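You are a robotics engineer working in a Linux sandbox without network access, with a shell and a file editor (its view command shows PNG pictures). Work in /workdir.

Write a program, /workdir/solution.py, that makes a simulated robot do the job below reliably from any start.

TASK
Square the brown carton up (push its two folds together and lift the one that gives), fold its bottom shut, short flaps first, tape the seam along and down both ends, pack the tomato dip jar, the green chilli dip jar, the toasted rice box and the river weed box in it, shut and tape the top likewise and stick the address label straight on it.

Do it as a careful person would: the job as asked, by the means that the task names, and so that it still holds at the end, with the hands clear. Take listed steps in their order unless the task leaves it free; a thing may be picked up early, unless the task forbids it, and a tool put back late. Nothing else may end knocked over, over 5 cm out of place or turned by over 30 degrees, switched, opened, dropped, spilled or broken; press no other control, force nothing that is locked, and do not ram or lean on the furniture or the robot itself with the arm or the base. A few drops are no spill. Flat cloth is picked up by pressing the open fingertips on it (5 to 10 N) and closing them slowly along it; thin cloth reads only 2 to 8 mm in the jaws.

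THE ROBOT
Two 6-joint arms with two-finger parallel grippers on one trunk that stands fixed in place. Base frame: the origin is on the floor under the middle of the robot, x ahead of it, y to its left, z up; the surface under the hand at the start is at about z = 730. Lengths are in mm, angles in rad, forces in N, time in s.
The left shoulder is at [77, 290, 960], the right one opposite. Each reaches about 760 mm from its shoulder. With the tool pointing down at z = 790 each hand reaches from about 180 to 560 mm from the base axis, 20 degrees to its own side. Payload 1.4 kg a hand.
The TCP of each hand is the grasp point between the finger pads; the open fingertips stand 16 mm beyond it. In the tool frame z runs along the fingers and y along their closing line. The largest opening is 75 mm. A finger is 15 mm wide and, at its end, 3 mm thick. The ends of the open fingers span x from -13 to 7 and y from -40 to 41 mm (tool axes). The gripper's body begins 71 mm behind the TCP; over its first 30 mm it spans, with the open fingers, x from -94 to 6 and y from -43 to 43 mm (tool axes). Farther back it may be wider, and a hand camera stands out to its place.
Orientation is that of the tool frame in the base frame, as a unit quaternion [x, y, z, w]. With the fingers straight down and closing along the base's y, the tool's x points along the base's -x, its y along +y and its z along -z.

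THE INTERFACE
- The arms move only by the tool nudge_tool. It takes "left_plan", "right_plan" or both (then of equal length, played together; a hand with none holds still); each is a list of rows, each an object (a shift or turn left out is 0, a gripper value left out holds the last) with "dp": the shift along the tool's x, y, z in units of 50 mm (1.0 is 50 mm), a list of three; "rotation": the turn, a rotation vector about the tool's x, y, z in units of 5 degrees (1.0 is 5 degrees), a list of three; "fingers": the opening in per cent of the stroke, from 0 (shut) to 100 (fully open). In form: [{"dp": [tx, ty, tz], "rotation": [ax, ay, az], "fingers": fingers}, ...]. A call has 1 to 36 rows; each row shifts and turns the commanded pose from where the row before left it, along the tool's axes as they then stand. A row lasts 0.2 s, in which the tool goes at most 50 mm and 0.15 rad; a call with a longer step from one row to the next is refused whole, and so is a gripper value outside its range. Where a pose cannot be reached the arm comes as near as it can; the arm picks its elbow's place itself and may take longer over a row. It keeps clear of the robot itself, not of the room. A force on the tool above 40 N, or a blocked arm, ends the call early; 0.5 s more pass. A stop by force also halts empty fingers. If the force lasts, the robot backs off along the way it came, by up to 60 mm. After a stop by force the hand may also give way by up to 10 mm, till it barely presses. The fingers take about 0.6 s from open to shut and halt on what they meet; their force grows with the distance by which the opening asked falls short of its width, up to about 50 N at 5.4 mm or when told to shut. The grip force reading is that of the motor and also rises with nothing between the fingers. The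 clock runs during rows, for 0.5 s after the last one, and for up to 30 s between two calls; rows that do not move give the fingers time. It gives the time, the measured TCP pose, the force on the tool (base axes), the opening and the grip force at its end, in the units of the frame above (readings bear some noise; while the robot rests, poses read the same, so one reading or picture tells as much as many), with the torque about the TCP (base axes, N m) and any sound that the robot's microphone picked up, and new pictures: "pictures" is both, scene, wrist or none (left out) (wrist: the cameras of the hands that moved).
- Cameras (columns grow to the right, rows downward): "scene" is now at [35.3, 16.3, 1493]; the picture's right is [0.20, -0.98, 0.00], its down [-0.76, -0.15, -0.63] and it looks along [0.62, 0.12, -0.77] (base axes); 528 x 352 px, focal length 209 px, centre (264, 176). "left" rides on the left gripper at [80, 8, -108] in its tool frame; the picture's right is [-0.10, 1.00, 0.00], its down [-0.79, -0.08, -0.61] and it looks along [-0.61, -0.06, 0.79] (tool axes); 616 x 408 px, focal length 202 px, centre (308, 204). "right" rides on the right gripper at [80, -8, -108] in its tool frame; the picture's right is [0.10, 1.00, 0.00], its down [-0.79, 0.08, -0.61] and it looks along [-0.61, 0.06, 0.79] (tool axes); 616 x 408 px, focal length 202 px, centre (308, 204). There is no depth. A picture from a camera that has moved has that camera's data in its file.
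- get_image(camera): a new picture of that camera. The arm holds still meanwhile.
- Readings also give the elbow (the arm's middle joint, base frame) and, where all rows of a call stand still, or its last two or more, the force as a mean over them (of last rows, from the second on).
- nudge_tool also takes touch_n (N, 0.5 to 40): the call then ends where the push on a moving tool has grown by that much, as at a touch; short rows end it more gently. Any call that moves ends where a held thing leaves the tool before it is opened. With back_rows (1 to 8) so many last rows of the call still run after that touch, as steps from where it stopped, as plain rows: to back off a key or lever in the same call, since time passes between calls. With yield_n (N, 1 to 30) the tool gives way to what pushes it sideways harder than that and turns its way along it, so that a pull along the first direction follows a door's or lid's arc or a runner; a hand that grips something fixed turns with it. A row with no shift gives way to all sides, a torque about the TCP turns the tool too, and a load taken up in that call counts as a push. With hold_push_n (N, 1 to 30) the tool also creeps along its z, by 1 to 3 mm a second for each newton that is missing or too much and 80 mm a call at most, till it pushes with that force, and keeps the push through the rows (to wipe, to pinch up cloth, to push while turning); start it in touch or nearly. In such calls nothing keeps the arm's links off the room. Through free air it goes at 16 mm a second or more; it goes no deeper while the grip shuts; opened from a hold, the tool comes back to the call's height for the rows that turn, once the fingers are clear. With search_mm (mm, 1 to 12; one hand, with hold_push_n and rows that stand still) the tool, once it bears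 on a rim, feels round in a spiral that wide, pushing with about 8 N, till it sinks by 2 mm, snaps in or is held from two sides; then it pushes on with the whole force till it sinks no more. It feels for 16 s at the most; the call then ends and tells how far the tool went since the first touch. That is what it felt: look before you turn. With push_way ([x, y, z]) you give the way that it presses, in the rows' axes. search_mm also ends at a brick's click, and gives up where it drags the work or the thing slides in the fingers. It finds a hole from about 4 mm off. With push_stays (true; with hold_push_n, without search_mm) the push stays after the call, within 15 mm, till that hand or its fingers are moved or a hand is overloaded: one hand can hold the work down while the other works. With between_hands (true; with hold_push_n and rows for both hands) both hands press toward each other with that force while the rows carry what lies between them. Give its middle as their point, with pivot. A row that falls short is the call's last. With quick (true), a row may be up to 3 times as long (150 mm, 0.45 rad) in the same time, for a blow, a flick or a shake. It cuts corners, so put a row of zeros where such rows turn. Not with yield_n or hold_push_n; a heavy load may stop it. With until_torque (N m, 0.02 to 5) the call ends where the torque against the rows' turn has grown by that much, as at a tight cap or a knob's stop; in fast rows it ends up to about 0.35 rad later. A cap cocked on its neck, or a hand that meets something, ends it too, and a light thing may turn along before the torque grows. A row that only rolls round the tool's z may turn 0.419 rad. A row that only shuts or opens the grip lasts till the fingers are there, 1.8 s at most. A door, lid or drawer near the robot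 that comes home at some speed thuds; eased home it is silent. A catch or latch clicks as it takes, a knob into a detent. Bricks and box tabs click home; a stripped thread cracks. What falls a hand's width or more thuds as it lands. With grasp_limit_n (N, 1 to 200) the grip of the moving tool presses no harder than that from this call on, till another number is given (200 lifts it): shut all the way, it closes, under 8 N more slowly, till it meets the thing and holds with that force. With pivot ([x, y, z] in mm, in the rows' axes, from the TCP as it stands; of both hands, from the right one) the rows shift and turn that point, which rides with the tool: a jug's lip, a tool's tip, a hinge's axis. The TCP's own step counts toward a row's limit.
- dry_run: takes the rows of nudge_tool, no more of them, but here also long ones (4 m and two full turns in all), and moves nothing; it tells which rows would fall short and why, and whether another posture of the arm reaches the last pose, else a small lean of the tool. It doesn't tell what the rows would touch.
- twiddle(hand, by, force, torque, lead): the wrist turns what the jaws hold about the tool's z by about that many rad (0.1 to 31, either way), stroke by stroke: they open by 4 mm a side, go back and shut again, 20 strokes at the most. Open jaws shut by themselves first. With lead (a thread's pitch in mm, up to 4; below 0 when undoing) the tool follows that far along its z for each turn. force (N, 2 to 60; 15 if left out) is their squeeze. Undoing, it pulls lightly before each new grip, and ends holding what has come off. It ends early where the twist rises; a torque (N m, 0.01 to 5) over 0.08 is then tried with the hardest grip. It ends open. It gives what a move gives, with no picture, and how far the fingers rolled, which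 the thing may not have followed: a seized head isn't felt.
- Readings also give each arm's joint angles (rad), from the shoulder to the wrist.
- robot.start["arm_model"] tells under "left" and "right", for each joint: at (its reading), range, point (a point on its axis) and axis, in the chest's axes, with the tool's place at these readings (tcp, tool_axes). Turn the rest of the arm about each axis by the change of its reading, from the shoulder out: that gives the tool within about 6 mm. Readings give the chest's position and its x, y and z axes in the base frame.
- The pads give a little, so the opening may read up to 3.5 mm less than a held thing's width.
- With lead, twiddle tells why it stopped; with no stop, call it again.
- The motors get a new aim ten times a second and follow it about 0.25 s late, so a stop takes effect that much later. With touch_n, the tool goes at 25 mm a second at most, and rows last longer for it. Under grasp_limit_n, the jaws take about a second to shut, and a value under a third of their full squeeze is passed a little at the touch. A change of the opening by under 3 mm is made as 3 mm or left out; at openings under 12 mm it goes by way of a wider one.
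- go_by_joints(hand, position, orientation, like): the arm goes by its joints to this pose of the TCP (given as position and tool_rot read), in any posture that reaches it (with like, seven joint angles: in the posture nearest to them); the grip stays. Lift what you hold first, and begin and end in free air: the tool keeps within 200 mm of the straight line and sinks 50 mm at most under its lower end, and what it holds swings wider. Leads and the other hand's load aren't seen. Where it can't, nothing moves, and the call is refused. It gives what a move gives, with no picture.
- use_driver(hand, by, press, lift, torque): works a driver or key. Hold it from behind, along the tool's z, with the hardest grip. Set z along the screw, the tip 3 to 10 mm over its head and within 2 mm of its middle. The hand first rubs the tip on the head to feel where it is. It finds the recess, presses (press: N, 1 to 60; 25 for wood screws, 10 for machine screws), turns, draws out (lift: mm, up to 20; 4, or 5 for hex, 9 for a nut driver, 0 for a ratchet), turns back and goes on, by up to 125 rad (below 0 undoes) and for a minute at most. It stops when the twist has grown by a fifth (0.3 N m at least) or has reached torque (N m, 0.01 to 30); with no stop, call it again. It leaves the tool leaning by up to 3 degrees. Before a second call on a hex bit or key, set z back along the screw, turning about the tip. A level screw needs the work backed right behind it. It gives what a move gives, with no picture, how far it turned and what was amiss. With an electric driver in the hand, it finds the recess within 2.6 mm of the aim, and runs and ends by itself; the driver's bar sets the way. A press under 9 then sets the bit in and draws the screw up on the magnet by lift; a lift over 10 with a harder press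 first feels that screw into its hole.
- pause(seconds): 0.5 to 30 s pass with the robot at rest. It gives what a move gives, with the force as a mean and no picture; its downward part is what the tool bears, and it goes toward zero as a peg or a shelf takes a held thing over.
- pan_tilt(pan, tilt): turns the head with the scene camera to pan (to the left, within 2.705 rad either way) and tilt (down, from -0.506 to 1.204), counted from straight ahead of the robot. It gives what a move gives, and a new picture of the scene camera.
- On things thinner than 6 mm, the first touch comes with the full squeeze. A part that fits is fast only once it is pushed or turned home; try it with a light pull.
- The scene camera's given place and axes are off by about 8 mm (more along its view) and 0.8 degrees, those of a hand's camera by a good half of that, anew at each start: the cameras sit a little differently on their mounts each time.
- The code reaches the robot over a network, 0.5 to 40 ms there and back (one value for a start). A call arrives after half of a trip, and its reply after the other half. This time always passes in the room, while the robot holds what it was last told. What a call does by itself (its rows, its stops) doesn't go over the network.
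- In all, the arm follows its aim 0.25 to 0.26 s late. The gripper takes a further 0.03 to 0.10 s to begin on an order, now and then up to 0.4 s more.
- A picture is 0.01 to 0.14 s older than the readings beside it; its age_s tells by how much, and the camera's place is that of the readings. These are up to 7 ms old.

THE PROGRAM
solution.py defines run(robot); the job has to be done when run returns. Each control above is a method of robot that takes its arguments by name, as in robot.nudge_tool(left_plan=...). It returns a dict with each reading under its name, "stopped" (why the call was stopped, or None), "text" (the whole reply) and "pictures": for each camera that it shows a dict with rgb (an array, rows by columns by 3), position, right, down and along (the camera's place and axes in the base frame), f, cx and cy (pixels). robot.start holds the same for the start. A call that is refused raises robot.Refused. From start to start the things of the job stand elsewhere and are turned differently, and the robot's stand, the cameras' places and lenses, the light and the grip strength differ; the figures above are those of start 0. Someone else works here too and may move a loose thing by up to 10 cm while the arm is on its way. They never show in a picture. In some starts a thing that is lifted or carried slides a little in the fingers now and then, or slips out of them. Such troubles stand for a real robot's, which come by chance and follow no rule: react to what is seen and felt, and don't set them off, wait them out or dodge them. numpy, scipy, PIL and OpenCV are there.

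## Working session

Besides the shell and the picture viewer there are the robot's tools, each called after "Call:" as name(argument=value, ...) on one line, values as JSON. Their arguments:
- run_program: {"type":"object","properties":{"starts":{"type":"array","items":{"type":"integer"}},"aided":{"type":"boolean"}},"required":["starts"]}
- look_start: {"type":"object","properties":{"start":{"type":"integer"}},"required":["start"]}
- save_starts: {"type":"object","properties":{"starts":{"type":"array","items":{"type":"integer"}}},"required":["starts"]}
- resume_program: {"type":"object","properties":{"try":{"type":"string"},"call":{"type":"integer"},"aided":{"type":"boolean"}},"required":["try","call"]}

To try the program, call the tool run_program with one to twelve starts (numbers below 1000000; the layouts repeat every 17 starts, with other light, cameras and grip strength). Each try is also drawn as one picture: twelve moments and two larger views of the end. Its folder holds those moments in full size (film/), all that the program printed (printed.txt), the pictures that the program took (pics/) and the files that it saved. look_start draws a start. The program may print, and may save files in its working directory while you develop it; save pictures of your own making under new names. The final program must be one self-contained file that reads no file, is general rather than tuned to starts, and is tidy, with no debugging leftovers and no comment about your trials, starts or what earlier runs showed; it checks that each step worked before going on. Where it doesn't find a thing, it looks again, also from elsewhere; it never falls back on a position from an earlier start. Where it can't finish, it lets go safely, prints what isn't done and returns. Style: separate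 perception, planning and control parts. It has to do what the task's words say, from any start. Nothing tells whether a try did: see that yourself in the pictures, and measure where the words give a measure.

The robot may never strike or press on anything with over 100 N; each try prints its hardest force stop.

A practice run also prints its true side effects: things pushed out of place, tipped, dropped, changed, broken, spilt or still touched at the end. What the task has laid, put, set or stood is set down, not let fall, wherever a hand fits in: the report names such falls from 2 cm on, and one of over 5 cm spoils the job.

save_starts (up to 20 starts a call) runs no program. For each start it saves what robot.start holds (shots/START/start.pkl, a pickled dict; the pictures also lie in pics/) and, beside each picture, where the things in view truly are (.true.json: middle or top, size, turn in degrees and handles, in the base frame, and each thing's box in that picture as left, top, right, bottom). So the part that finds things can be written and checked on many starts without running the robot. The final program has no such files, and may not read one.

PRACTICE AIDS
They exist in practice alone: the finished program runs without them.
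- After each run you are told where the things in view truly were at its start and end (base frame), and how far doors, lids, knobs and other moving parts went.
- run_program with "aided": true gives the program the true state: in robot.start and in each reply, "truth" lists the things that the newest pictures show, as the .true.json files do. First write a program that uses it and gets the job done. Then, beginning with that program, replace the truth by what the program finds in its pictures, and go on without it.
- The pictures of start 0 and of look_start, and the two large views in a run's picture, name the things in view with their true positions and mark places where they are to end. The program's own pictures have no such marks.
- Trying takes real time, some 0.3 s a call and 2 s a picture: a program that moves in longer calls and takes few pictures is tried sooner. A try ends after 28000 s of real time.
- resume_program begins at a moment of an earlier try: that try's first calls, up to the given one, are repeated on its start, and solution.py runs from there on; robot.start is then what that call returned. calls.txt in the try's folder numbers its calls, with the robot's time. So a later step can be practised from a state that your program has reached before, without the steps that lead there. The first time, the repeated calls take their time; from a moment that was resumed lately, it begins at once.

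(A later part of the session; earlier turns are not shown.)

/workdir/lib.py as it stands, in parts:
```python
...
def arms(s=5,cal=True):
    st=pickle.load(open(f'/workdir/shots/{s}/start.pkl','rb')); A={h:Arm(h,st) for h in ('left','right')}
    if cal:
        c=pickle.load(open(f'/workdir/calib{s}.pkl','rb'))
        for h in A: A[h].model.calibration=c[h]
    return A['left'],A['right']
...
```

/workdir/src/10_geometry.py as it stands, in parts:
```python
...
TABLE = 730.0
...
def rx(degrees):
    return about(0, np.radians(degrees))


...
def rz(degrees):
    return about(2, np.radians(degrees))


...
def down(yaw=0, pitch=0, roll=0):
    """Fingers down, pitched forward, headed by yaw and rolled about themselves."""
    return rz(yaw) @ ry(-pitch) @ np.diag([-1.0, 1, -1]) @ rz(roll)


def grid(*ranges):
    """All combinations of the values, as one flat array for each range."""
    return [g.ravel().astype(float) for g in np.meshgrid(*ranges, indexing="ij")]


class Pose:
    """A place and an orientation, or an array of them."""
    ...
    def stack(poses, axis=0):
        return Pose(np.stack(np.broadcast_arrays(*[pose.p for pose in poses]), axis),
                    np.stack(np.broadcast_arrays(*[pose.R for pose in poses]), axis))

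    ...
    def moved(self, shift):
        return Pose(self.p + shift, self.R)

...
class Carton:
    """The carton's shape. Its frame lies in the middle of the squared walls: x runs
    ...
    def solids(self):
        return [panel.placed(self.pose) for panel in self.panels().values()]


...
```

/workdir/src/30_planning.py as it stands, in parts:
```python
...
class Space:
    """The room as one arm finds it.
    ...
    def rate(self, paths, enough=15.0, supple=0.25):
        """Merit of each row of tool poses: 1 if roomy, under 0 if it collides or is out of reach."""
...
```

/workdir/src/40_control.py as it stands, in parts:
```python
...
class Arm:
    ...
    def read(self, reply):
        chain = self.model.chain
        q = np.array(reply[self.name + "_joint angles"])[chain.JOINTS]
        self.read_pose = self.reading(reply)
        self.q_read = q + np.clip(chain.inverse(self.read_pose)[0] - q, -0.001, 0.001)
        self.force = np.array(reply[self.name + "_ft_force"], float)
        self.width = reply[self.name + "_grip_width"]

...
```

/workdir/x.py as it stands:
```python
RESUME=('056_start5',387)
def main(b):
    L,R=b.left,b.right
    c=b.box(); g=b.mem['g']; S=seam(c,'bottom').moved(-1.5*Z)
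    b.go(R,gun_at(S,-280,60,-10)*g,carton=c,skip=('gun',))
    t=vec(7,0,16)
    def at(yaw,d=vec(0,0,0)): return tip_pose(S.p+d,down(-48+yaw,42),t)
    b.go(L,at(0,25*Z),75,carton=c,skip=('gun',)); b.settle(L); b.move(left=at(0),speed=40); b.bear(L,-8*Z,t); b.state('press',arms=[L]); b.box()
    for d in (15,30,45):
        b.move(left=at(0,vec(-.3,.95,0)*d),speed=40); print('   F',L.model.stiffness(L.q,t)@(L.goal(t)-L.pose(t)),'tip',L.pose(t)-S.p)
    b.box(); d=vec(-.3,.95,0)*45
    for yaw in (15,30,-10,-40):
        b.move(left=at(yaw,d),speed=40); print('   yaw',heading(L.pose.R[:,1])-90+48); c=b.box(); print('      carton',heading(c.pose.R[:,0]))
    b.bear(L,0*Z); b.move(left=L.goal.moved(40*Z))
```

```bash
cd /workdir && cat > /tmp/a.py <<'E'
exec(open('/workdir/lib.py').read())
L,R=arms(5,False)
def upright(x,y,hd): return Pose((x,y,TABLE+49.75),rz(hd)@rx(90))
for (x,y,hd) in ((480,-160,-52),(510,-160,-52),(430,-200,-70)):
  c=Carton(upright(x,y,hd)); c.flaps.update({(w,'bottom'):90 for w in c.HINGE}); F=Pose((x,y,TABLE+7),rz(hd))
  print((x,y,hd))
  for kind,h,w in (('jar',58,52),('box',28,45)):
    for v in (36,0,-36) if kind=='jar' else (30,0,-30):
      o=f'  {kind} v{v:+d}:'
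      for u in (-74,-45,-18,0,20):
        yaw,lean=grid(range(0,360,10 if kind=='jar' else 90),range(-40,41,5))
        P=F*Pose((u,v,h),down(yaw,lean))
        sp=Space(R.model,w+10,c.solids())
        m=sp.rate(Pose.stack([P,P.moved(40*Z),P.moved(90*Z),P.moved(170*Z)],1),enough=10,supple=.1); i=np.argmax(m-np.abs(lean)/1000)
        o+=f' | u{u} {m[i]*10:.0f} y{yaw[i]:.0f} l{lean[i]:.0f}' if m[i]>-.05 else f' | u{u} -'
      print(o)
E
python /tmp/a.py
```

```text
(480, -160, -52)
  jar v+36: | u-74 4 y330 l-25 | u-45 4 y320 l-20 | u-18 4 y320 l-20 | u0 -0 y310 l-15 | u20 -0 y140 l25
  jar v+0: | u-74 5 y350 l0 | u-45 1 y0 l0 | u-18 -0 y170 l10 | u0 2 y180 l-5 | u20 10 y180 l-15
  jar v-36: | u-74 -0 y150 l-15 | u-45 3 y90 l0 | u-18 2 y100 l0 | u0 1 y110 l0 | u20 1 y120 l5
  box v+30: | u-74 - | u-45 - | u-18 - | u0 - | u20 -
  box v+0: | u-74 1 y0 l10 | u-45 - | u-18 - | u0 - | u20 -
  box v-30: | u-74 - | u-45 -0 y90 l-5 | u-18 -0 y90 l5 | u0 -0 y90 l5 | u20 -0 y90 l5
(510, -160, -52)
  jar v+36: | u-74 4 y330 l-25 | u-45 4 y320 l-20 | u-18 4 y320 l-20 | u0 -0 y310 l-15 | u20 -0 y90 l20
  jar v+0: | u-74 2 y10 l10 | u-45 -0 y310 l-5 | u-18 -0 y90 l10 | u0 1 y180 l-5 | u20 10 y180 l-15
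  jar v-36: | u-74 -0 y30 l0 | u-45 1 y60 l5 | u-18 1 y60 l5 | u0 1 y120 l5 | u20 1 y80 l15
  box v+30: | u-74 - | u-45 - | u-18 -0 y0 l20 | u0 - | u20 -
  box v+0: | u-74 1 y0 l10 | u-45 - | u-18 - | u0 - | u20 -
  box v-30: | u-74 - | u-45 -0 y90 l5 | u-18 -0 y90 l5 | u0 -0 y90 l5 | u20 -0 y90 l5
(430, -200, -70)
  jar v+36: | u-74 4 y330 l-25 | u-45 4 y330 l-25 | u-18 3 y320 l-25 | u0 -0 y140 l0 | u20 2 y210 l-20
  jar v+0: | u-74 10 y0 l-10 | u-45 5 y0 l-15 | u-18 10 y0 l-10 | u0 2 y0 l-5 | u20 8 y180 l-10
  jar v-36: | u-74 3 y40 l-10 | u-45 4 y80 l-5 | u-18 4 y80 l-5 | u0 4 y80 l-5 | u20 4 y80 l-5
  box v+30: | u-74 - | u-45 - | u-18 - | u0 - | u20 -
  box v+0: | u-74 -0 y0 l10 | u-45 - | u-18 - | u0 - | u20 -
  box v-30: | u-74 - | u-45 -0 y90 l5 | u-18 -0 y90 l5 | u0 -0 y90 l5 | u20 -0 y90 l5
```

```bash
cd /workdir && ls && wc -l src/*.py devh.py xlib.py x.py fake.py lib.py && cat mk.sh last.sh
```

```text
__pycache__
cal1.pkl
cal1.py
cal3.py
calib11.pkl
calib13.pkl
calib5.pkl
crop.py
devh.py
fake.py
kin.py
last.sh
lib.py
mk.sh
mont.py
old
pics
runs
shots
solution.py
src
start0
summ.py
things.pkl
view.py
x.py
xlib.py
  370 src/10_geometry.py
  261 src/20_perception.py
  169 src/30_planning.py
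  212 src/40_control.py
  189 devh.py
  223 xlib.py
   14 x.py
   35 fake.py
   29 lib.py
 1502 total
cat src/*.py devh.py xlib.py ${1:-x.py} > solution.py && python fake.py
#!/bin/sh
# last.sh n cols scale [pattern]: montage of the last n pictures of the newest run
d=${D:-$(ls -d runs/*/ | tail -1)}; python mont.py pics/a.png $2 $3 $(ls $d/pics/*$4.png | grep -v /000_ | tail -$1)
```

```bash
cd /workdir && cat src/00*.py src/10_geometry.py
```

```text
import cv2
import numpy as np
from scipy.ndimage import map_coordinates
from scipy.spatial.transform import Rotation

# ======================================================================
# Geometry: poses, the arm's kinematics and the shapes of the things
# ======================================================================

TABLE = 730.0
X, Y, Z = np.eye(3)


class Trouble(Exception):
    """A step did not work."""


def vec(*values):
    return np.array(values, float)


def norm(v):
    return np.linalg.norm(v, axis=-1)


def unit(v):
    return np.asarray(v, float) / norm(v)[..., None]


def cross(a, b):
    return a[..., [1, 2, 0]] * b[..., [2, 0, 1]] - a[..., [2, 0, 1]] * b[..., [1, 2, 0]]


def apply(R, v):
    v = np.asarray(v, float)
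    return v @ R.T if R.ndim == 2 else (R @ v[..., None])[..., 0]


def about(axis, radians):
    """Rotations about one of the three coordinate axes."""
    R = np.zeros(np.shape(radians) + (3, 3))
    i, j = (axis + 1) % 3, (axis + 2) % 3
    R[..., axis, axis] = 1
    R[..., i, i] = R[..., j, j] = np.cos(radians)
    R[..., j, i] = np.sin(radians)
    R[..., i, j] = -R[..., j, i]
    return R


def rx(degrees):
    return about(0, np.radians(degrees))


def ry(degrees):
    return about(1, np.radians(degrees))


def rz(degrees):
    return about(2, np.radians(degrees))


def sin(degrees):
    return np.sin(np.radians(degrees))


def cos(degrees):
    return np.cos(np.radians(degrees))


def exp_rot(v):
    return Rotation.from_rotvec(np.reshape(v, (-1, 3))).as_matrix().reshape(np.shape(v) + (3,))


def log_rot(R):
    return Rotation.from_matrix(R).as_rotvec()


def wrap(degrees, period=360):
    return (degrees + period / 2) % period - period / 2


def heading(v):
    return np.degrees(np.arctan2(v[..., 1], v[..., 0]))


def axes(z, x):
    """The frame whose z is given and whose x is nearest to the given one."""
    z = unit(z)
    x = unit(x - z * (x * z).sum(-1, keepdims=True))
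    return np.stack(np.broadcast_arrays(x, cross(z, x), z), -1)


def down(yaw=0, pitch=0, roll=0):
    """Fingers down, pitched forward, headed by yaw and rolled about themselves."""
    return rz(yaw) @ ry(-pitch) @ np.diag([-1.0, 1, -1]) @ rz(roll)


def grid(*ranges):
    """All combinations of the values, as one flat array for each range."""
    return [g.ravel().astype(float) for g in np.meshgrid(*ranges, indexing="ij")]


class Pose:
    """A place and an orientation, or an array of them."""

    def __init__(self, p=(0, 0, 0), R=np.eye(3)):
        p, R = np.asarray(p, float), np.asarray(R, float)
        if p.shape[:-1] != R.shape[:-2]:
            shape = np.broadcast_shapes(p.shape[:-1], R.shape[:-2])
            p, R = np.broadcast_to(p, shape + (3,)), np.broadcast_to(R, shape + (3, 3))
        self.p, self.R = p, R

    @staticmethod
    def stack(poses, axis=0):
        return Pose(np.stack(np.broadcast_arrays(*[pose.p for pose in poses]), axis),
                    np.stack(np.broadcast_arrays(*[pose.R for pose in poses]), axis))

    def __mul__(self, other):
        return Pose(self(other.p), self.R @ other.R)

    def __call__(self, points):
        return apply(self.R, points) + self.p

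    def __getitem__(self, index):
        return Pose(self.p[index], self.R[index])

    def __len__(self):
        return len(self.p)

    def inverse(self):
        R = np.swapaxes(self.R, -1, -2)
        return Pose(-apply(R, self.p), R)

    def local(self, points):
        return apply(np.swapaxes(self.R, -1, -2), points - self.p)

    def moved(self, shift):
        return Pose(self.p + shift, self.R)

    def backed(self, distance):
        """Drawn back along its own z."""
        return self.moved(-distance * self.R[..., 2])

    def turned(self, R, centre):
        return Pose(centre + apply(R, self.p - centre), R @ self.R)

    def towards(self, other, part):
        part = np.asarray(part, float)[..., None]
        return Pose(self.p + (other.p - self.p) * part,
                    self.R @ exp_rot(log_rot(self.R.T @ other.R) * part))

    def gap(self, other):
        """Distance in mm and angle in radians to another pose."""
        cosine = ((self.R * other.R).sum((-1, -2)) - 1) / 2
        return norm(other.p - self.p), np.arccos(np.clip(cosine, -1, 1))


def on_table(x, y, yaw, height=0.0):
    return Pose(np.stack(np.broadcast_arrays(x, y, TABLE + height), -1), rz(yaw))


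FINGERTIP = vec(0, 0, 16)


def tip_pose(point, R, tip=FINGERTIP):
    """The tool pose that puts a point of the tool at a place."""
    return Pose(point - apply(R, tip), R)


class Chain:
    """An arm's kinematics as its motors tell them."""
    JOINTS = [0, 1, 3, 4, 5, 6]
    SHOULDER, UPPER, FORE, WRIST, HAND = 20.0, 264.0, vec(245, 0, 60), 74.0, vec(44, 0, 166.3)
    FOLDED_ELBOW = 2.55
    TOOL = np.array([[0.0, 0, 1], [0, 1, 0], [-1, 0, 0]])

    def __init__(self, name, model):
        self.side = 1 if name == "right" else -1
        self.base = vec(60, -300 * self.side, 960)
        self.low, self.high = np.array(model["range"])[self.JOINTS].T
        self.high[2] = min(self.high[2], self.FOLDED_ELBOW)

    def links(self, q):
        """The tool's pose, and a point and the direction of each joint's axis."""
        q = np.moveaxis(q, -1, 0)
        yaw = about(2, self.side * q[0])
        upper = yaw @ about(1, q[1])
        fore = upper @ about(1, q[2] - np.pi / 2)
        link = fore @ about(1, q[3])
        wrist = link @ about(2, self.side * (np.pi / 2 - q[4]))
        tool = wrist @ about(0, self.side * q[5]) @ self.TOOL
        points = self.base + np.cumsum(np.stack(
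            [0 * yaw[..., 0], self.SHOULDER * yaw[..., 0], self.UPPER * upper[..., 2],
             fore @ self.FORE, self.WRIST * link[..., 0], 0 * yaw[..., 0]], -2), -2)
        directions = np.stack([self.side * yaw[..., 2], yaw[..., 1], yaw[..., 1], yaw[..., 1],
                               -self.side * link[..., 2], self.side * wrist[..., 0]], -2)
        return Pose(points[..., 5, :] + tool @ self.HAND, tool), points, directions

    def forward(self, q):
        return self.links(q)[0]

    def inverse(self, pose):
        """Joint angles for poses, regardless of their ranges, and the reach that is to spare."""
        wrist = pose(-self.HAND) - self.base
        yaw = np.arctan2(wrist[..., 1], wrist[..., 0])
        R = about(2, -yaw) @ pose.R @ self.TOOL.T
        pitch = np.arctan2(-R[..., 2, 0], R[..., 0, 0])
        swing = np.arcsin(np.clip(R[..., 1, 0], -1, 1))
        roll = np.arctan2(-R[..., 1, 2], R[..., 1, 1])
        ahead = norm(wrist[..., :2]) - self.SHOULDER - self.WRIST * np.cos(pitch)
        up = wrist[..., 2] + self.WRIST * np.sin(pitch)
        span, fore = np.hypot(ahead, up), norm(self.FORE)
        bend = np.arccos(np.clip((span ** 2 - self.UPPER ** 2 - fore ** 2) / (2 * self.UPPER * fore), -1, 1))
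        shoulder = np.arctan2(ahead, up) - np.arctan2(fore * np.sin(bend), self.UPPER + fore * np.cos(bend))
        elbow = bend + np.arctan2(self.FORE[2], self.FORE[0])
        q = [self.side * yaw, shoulder, elbow, pitch - shoulder - elbow + np.pi / 2,
             np.pi / 2 - self.side * swing, self.side * roll]
        return np.stack(q, -1), self.UPPER + fore - span


class ArmModel:
    """The true arm: the chain with its calibration, its flex and its camera's mount."""
    STIFFNESS = vec(80, 80, 80, 10.5, 10.5, 10.5)
    FLEX = 0.15 / STIFFNESS
    GIVE = 1 / STIFFNESS + FLEX
    SAG = np.radians([0, 0.3, 0.4, 1.0, 1.0, 0])
    SPREAD = np.concatenate([np.radians([0.6, 0.5, 0.9, 3.5, 2.5, 1.3]), [20] * 3,
                             [4] * 3, np.radians([0.6] * 3)])

    def __init__(self, chain, mount):
        self.chain, self.given_mount = chain, mount
        self.calibration = np.zeros(15)

    def sag(self, q):
        tool, points, directions = self.chain.links(q)
        hand, forearm = tool((-40, 0, -110))[..., None, :], points[..., 2:4, :].mean(-2, keepdims=True)
        lever = -cross(directions, hand - points)[..., 2]
        lever[..., :3] -= cross(directions, forearm - points)[..., :3, 2]
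        return self.SAG * lever / 300

    def true_joints(self, q_read):
        return q_read + self.calibration[:6] + self.sag(q_read)

    def read_joints(self, q):
        return q - self.calibration[:6] - self.sag(q)

    def links(self, q):
        tool, points, directions = self.chain.links(q)
        shift = self.calibration[6:9]
        return tool.moved(shift), points + shift, directions

    def forward(self, q):
        return self.links(q)[0]

    def inverse(self, pose):
        """Joint angles for poses, and how far (rad) they stay within the arm's limits."""
        q, spare = self.chain.inverse(pose.moved(-self.calibration[6:9]))
        return q, np.minimum(self.margin(q), spare / 80)

    def margin(self, q):
        offset = self.calibration[:6]
        return np.minimum(q - self.chain.low - np.maximum(offset, 0),
                          self.chain.high + np.minimum(offset, 0) - q).min(-1)

    def torques(self, q, force, at=(0, 0, 0)):
        """Joint torques with which a point of the tool exerts a force."""
        tool, points, directions = self.links(q)
        return cross(directions, tool(at)[..., None, :] - points) @ np.asarray(force, float) / 1000

    def stiffness(self, q, at):
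        """Force per mm at a point of the tool."""
        levers = self.torques(q, np.eye(3), at)
        return np.linalg.inv(1000 * levers.T @ (levers * self.GIVE[:, None]))

    def mount(self, calibration=None):
        c = self.calibration if calibration is None else calibration
        return self.given_mount * Pose(c[9:12], exp_rot(c[12:15]))

    def camera(self, q_sagged, calibration):
        tool = self.chain.forward(q_sagged + calibration[:6]).moved(calibration[6:9])
        return tool * self.mount(calibration)


class Solid:
    """A box, or an upright cylinder, about the origin of its pose."""

    def __init__(self, pose, size, cylinder=False):
        self.pose, self.half, self.cylinder = pose, vec(*size) / 2, cylinder

    def placed(self, pose):
        return Solid(pose * self.pose, 2 * self.half, self.cylinder)

    def distance(self, points):
        local = np.abs(self.pose.local(points))
        if self.cylinder:
            local[..., 0], local[..., 1] = np.hypot(local[..., 0], local[..., 1]), 0
        beyond = local - self.half
        return norm(np.maximum(beyond, 0)) + np.minimum(beyond.max(-1), 0)

    def balls(self, spacing=30):
        """Balls (x, y, z, radius) that stand in for the solid while it is carried."""
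        radius = min(self.half.min(), spacing / 2)
        points = np.column_stack(grid(*[np.linspace(radius - h, h - radius, 1 + int(np.ceil(
            2 * (h - radius) / spacing))) for h in self.half]))
        if self.cylinder:
            points[:, :2] *= np.minimum(1, (self.half[0] - radius) / (norm(points[:, :2]) + 1e-6))[:, None]
        return np.column_stack([self.pose(points), np.full(len(points), radius)])


class Carton:
    """The carton's shape. Its frame lies in the middle of the squared walls: x runs
    from the left wall to the right, y from the bottom to the top, z from front to back."""
    LENGTH, WIDTH, CARD, FLAP = 210.0, 150.0, 3.5, 75.0
    HINGE = {"front": 48.0, "right": 44.5, "back": 48.0, "left": 44.5}
    ENDS = {"bottom": -1, "top": 1}
    HALF = vec(LENGTH / 2 + CARD, 48 + CARD / 2, WIDTH / 2 + CARD)

    def __init__(self, pose, shear=90.0):
        self.pose, self.shear = pose, shear
        self.flaps = {(wall, end): 0.0 for wall in self.HINGE for end in self.ENDS}

    def copy(self, pose=None, shear=None):
        other = Carton(self.pose if pose is None else pose, self.shear if shear is None else shear)
        other.flaps = dict(self.flaps)
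        return other

    def corners(self):
        """The four upright creases: front left, front right, back right, back left."""
        a, b = vec(-self.LENGTH / 2, 0, -self.WIDTH / 2), vec(self.LENGTH / 2, 0, -self.WIDTH / 2)
        side = self.WIDTH * vec(cos(self.shear), 0, sin(self.shear))
        return [a, b, b + side, a + side]

    def wall(self, name):
        """A wall's frame in the carton's: x along it, y up it, z inward. Also its length."""
        corners, i = self.corners(), list(self.HINGE).index(name)
        a, b = corners[i], corners[(i + 1) % 4]
        R = axes(cross(b - a, Y), b - a)
        return Pose((a + b) / 2 - R[:, 2] * self.CARD / 2, R), norm(b - a)

    def flap(self, name, end, angle=None):
        """A flap's frame in the carton's: at its hinge, y out along it, z to its inner face."""
        angle = self.flaps[name, end] if angle is None else angle
        sign = self.ENDS[end]
        hinge = Pose((0, sign * self.HINGE[name], 0), rz(90 - 90 * sign) @ rx(angle))
        return self.wall(name)[0] * hinge

    def panels(self):
        """The twelve boards as solids in the carton's frame."""
        panels = {}
        for name, hinge in self.HINGE.items():
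            frame, length = self.wall(name)
            panels[name, "wall"] = Solid(frame, (length, 2 * hinge, self.CARD))
            for end in self.ENDS:
                panels[name, end] = Solid(self.flap(name, end) * Pose((0, self.FLAP / 2, 0)),
                                          (length - 2 * self.CARD, self.FLAP, self.CARD))
        return panels

    def solids(self):
        return [panel.placed(self.pose) for panel in self.panels().values()]


class Gun:
    """The tape gun. Its frame is under its middle as it lies, x toward its head."""
    ROLL, ROLL_RADIUS = vec(41, 10, 29), 52.5
    ROLLER, ROLLER_RADIUS = vec(142, -50, 29), 12.0
    HANDLE = vec(-87, -16, 29)
    WEIGHT, BALANCE = 4.3, vec(30, -5, 25)
    SOLIDS = [Solid(Pose(ROLL), (105, 105, 56), True), Solid(Pose(HANDLE), (134, 22, 36)),
              Solid(Pose(ROLLER), (24, 24, 56), True), Solid(Pose((118, -26, 29), rz(-55)), (50, 20, 56)),
              Solid(Pose((0, -3, 3)), (70, 50, 6))]cat: 'src/00*.py': No such file or directory
```

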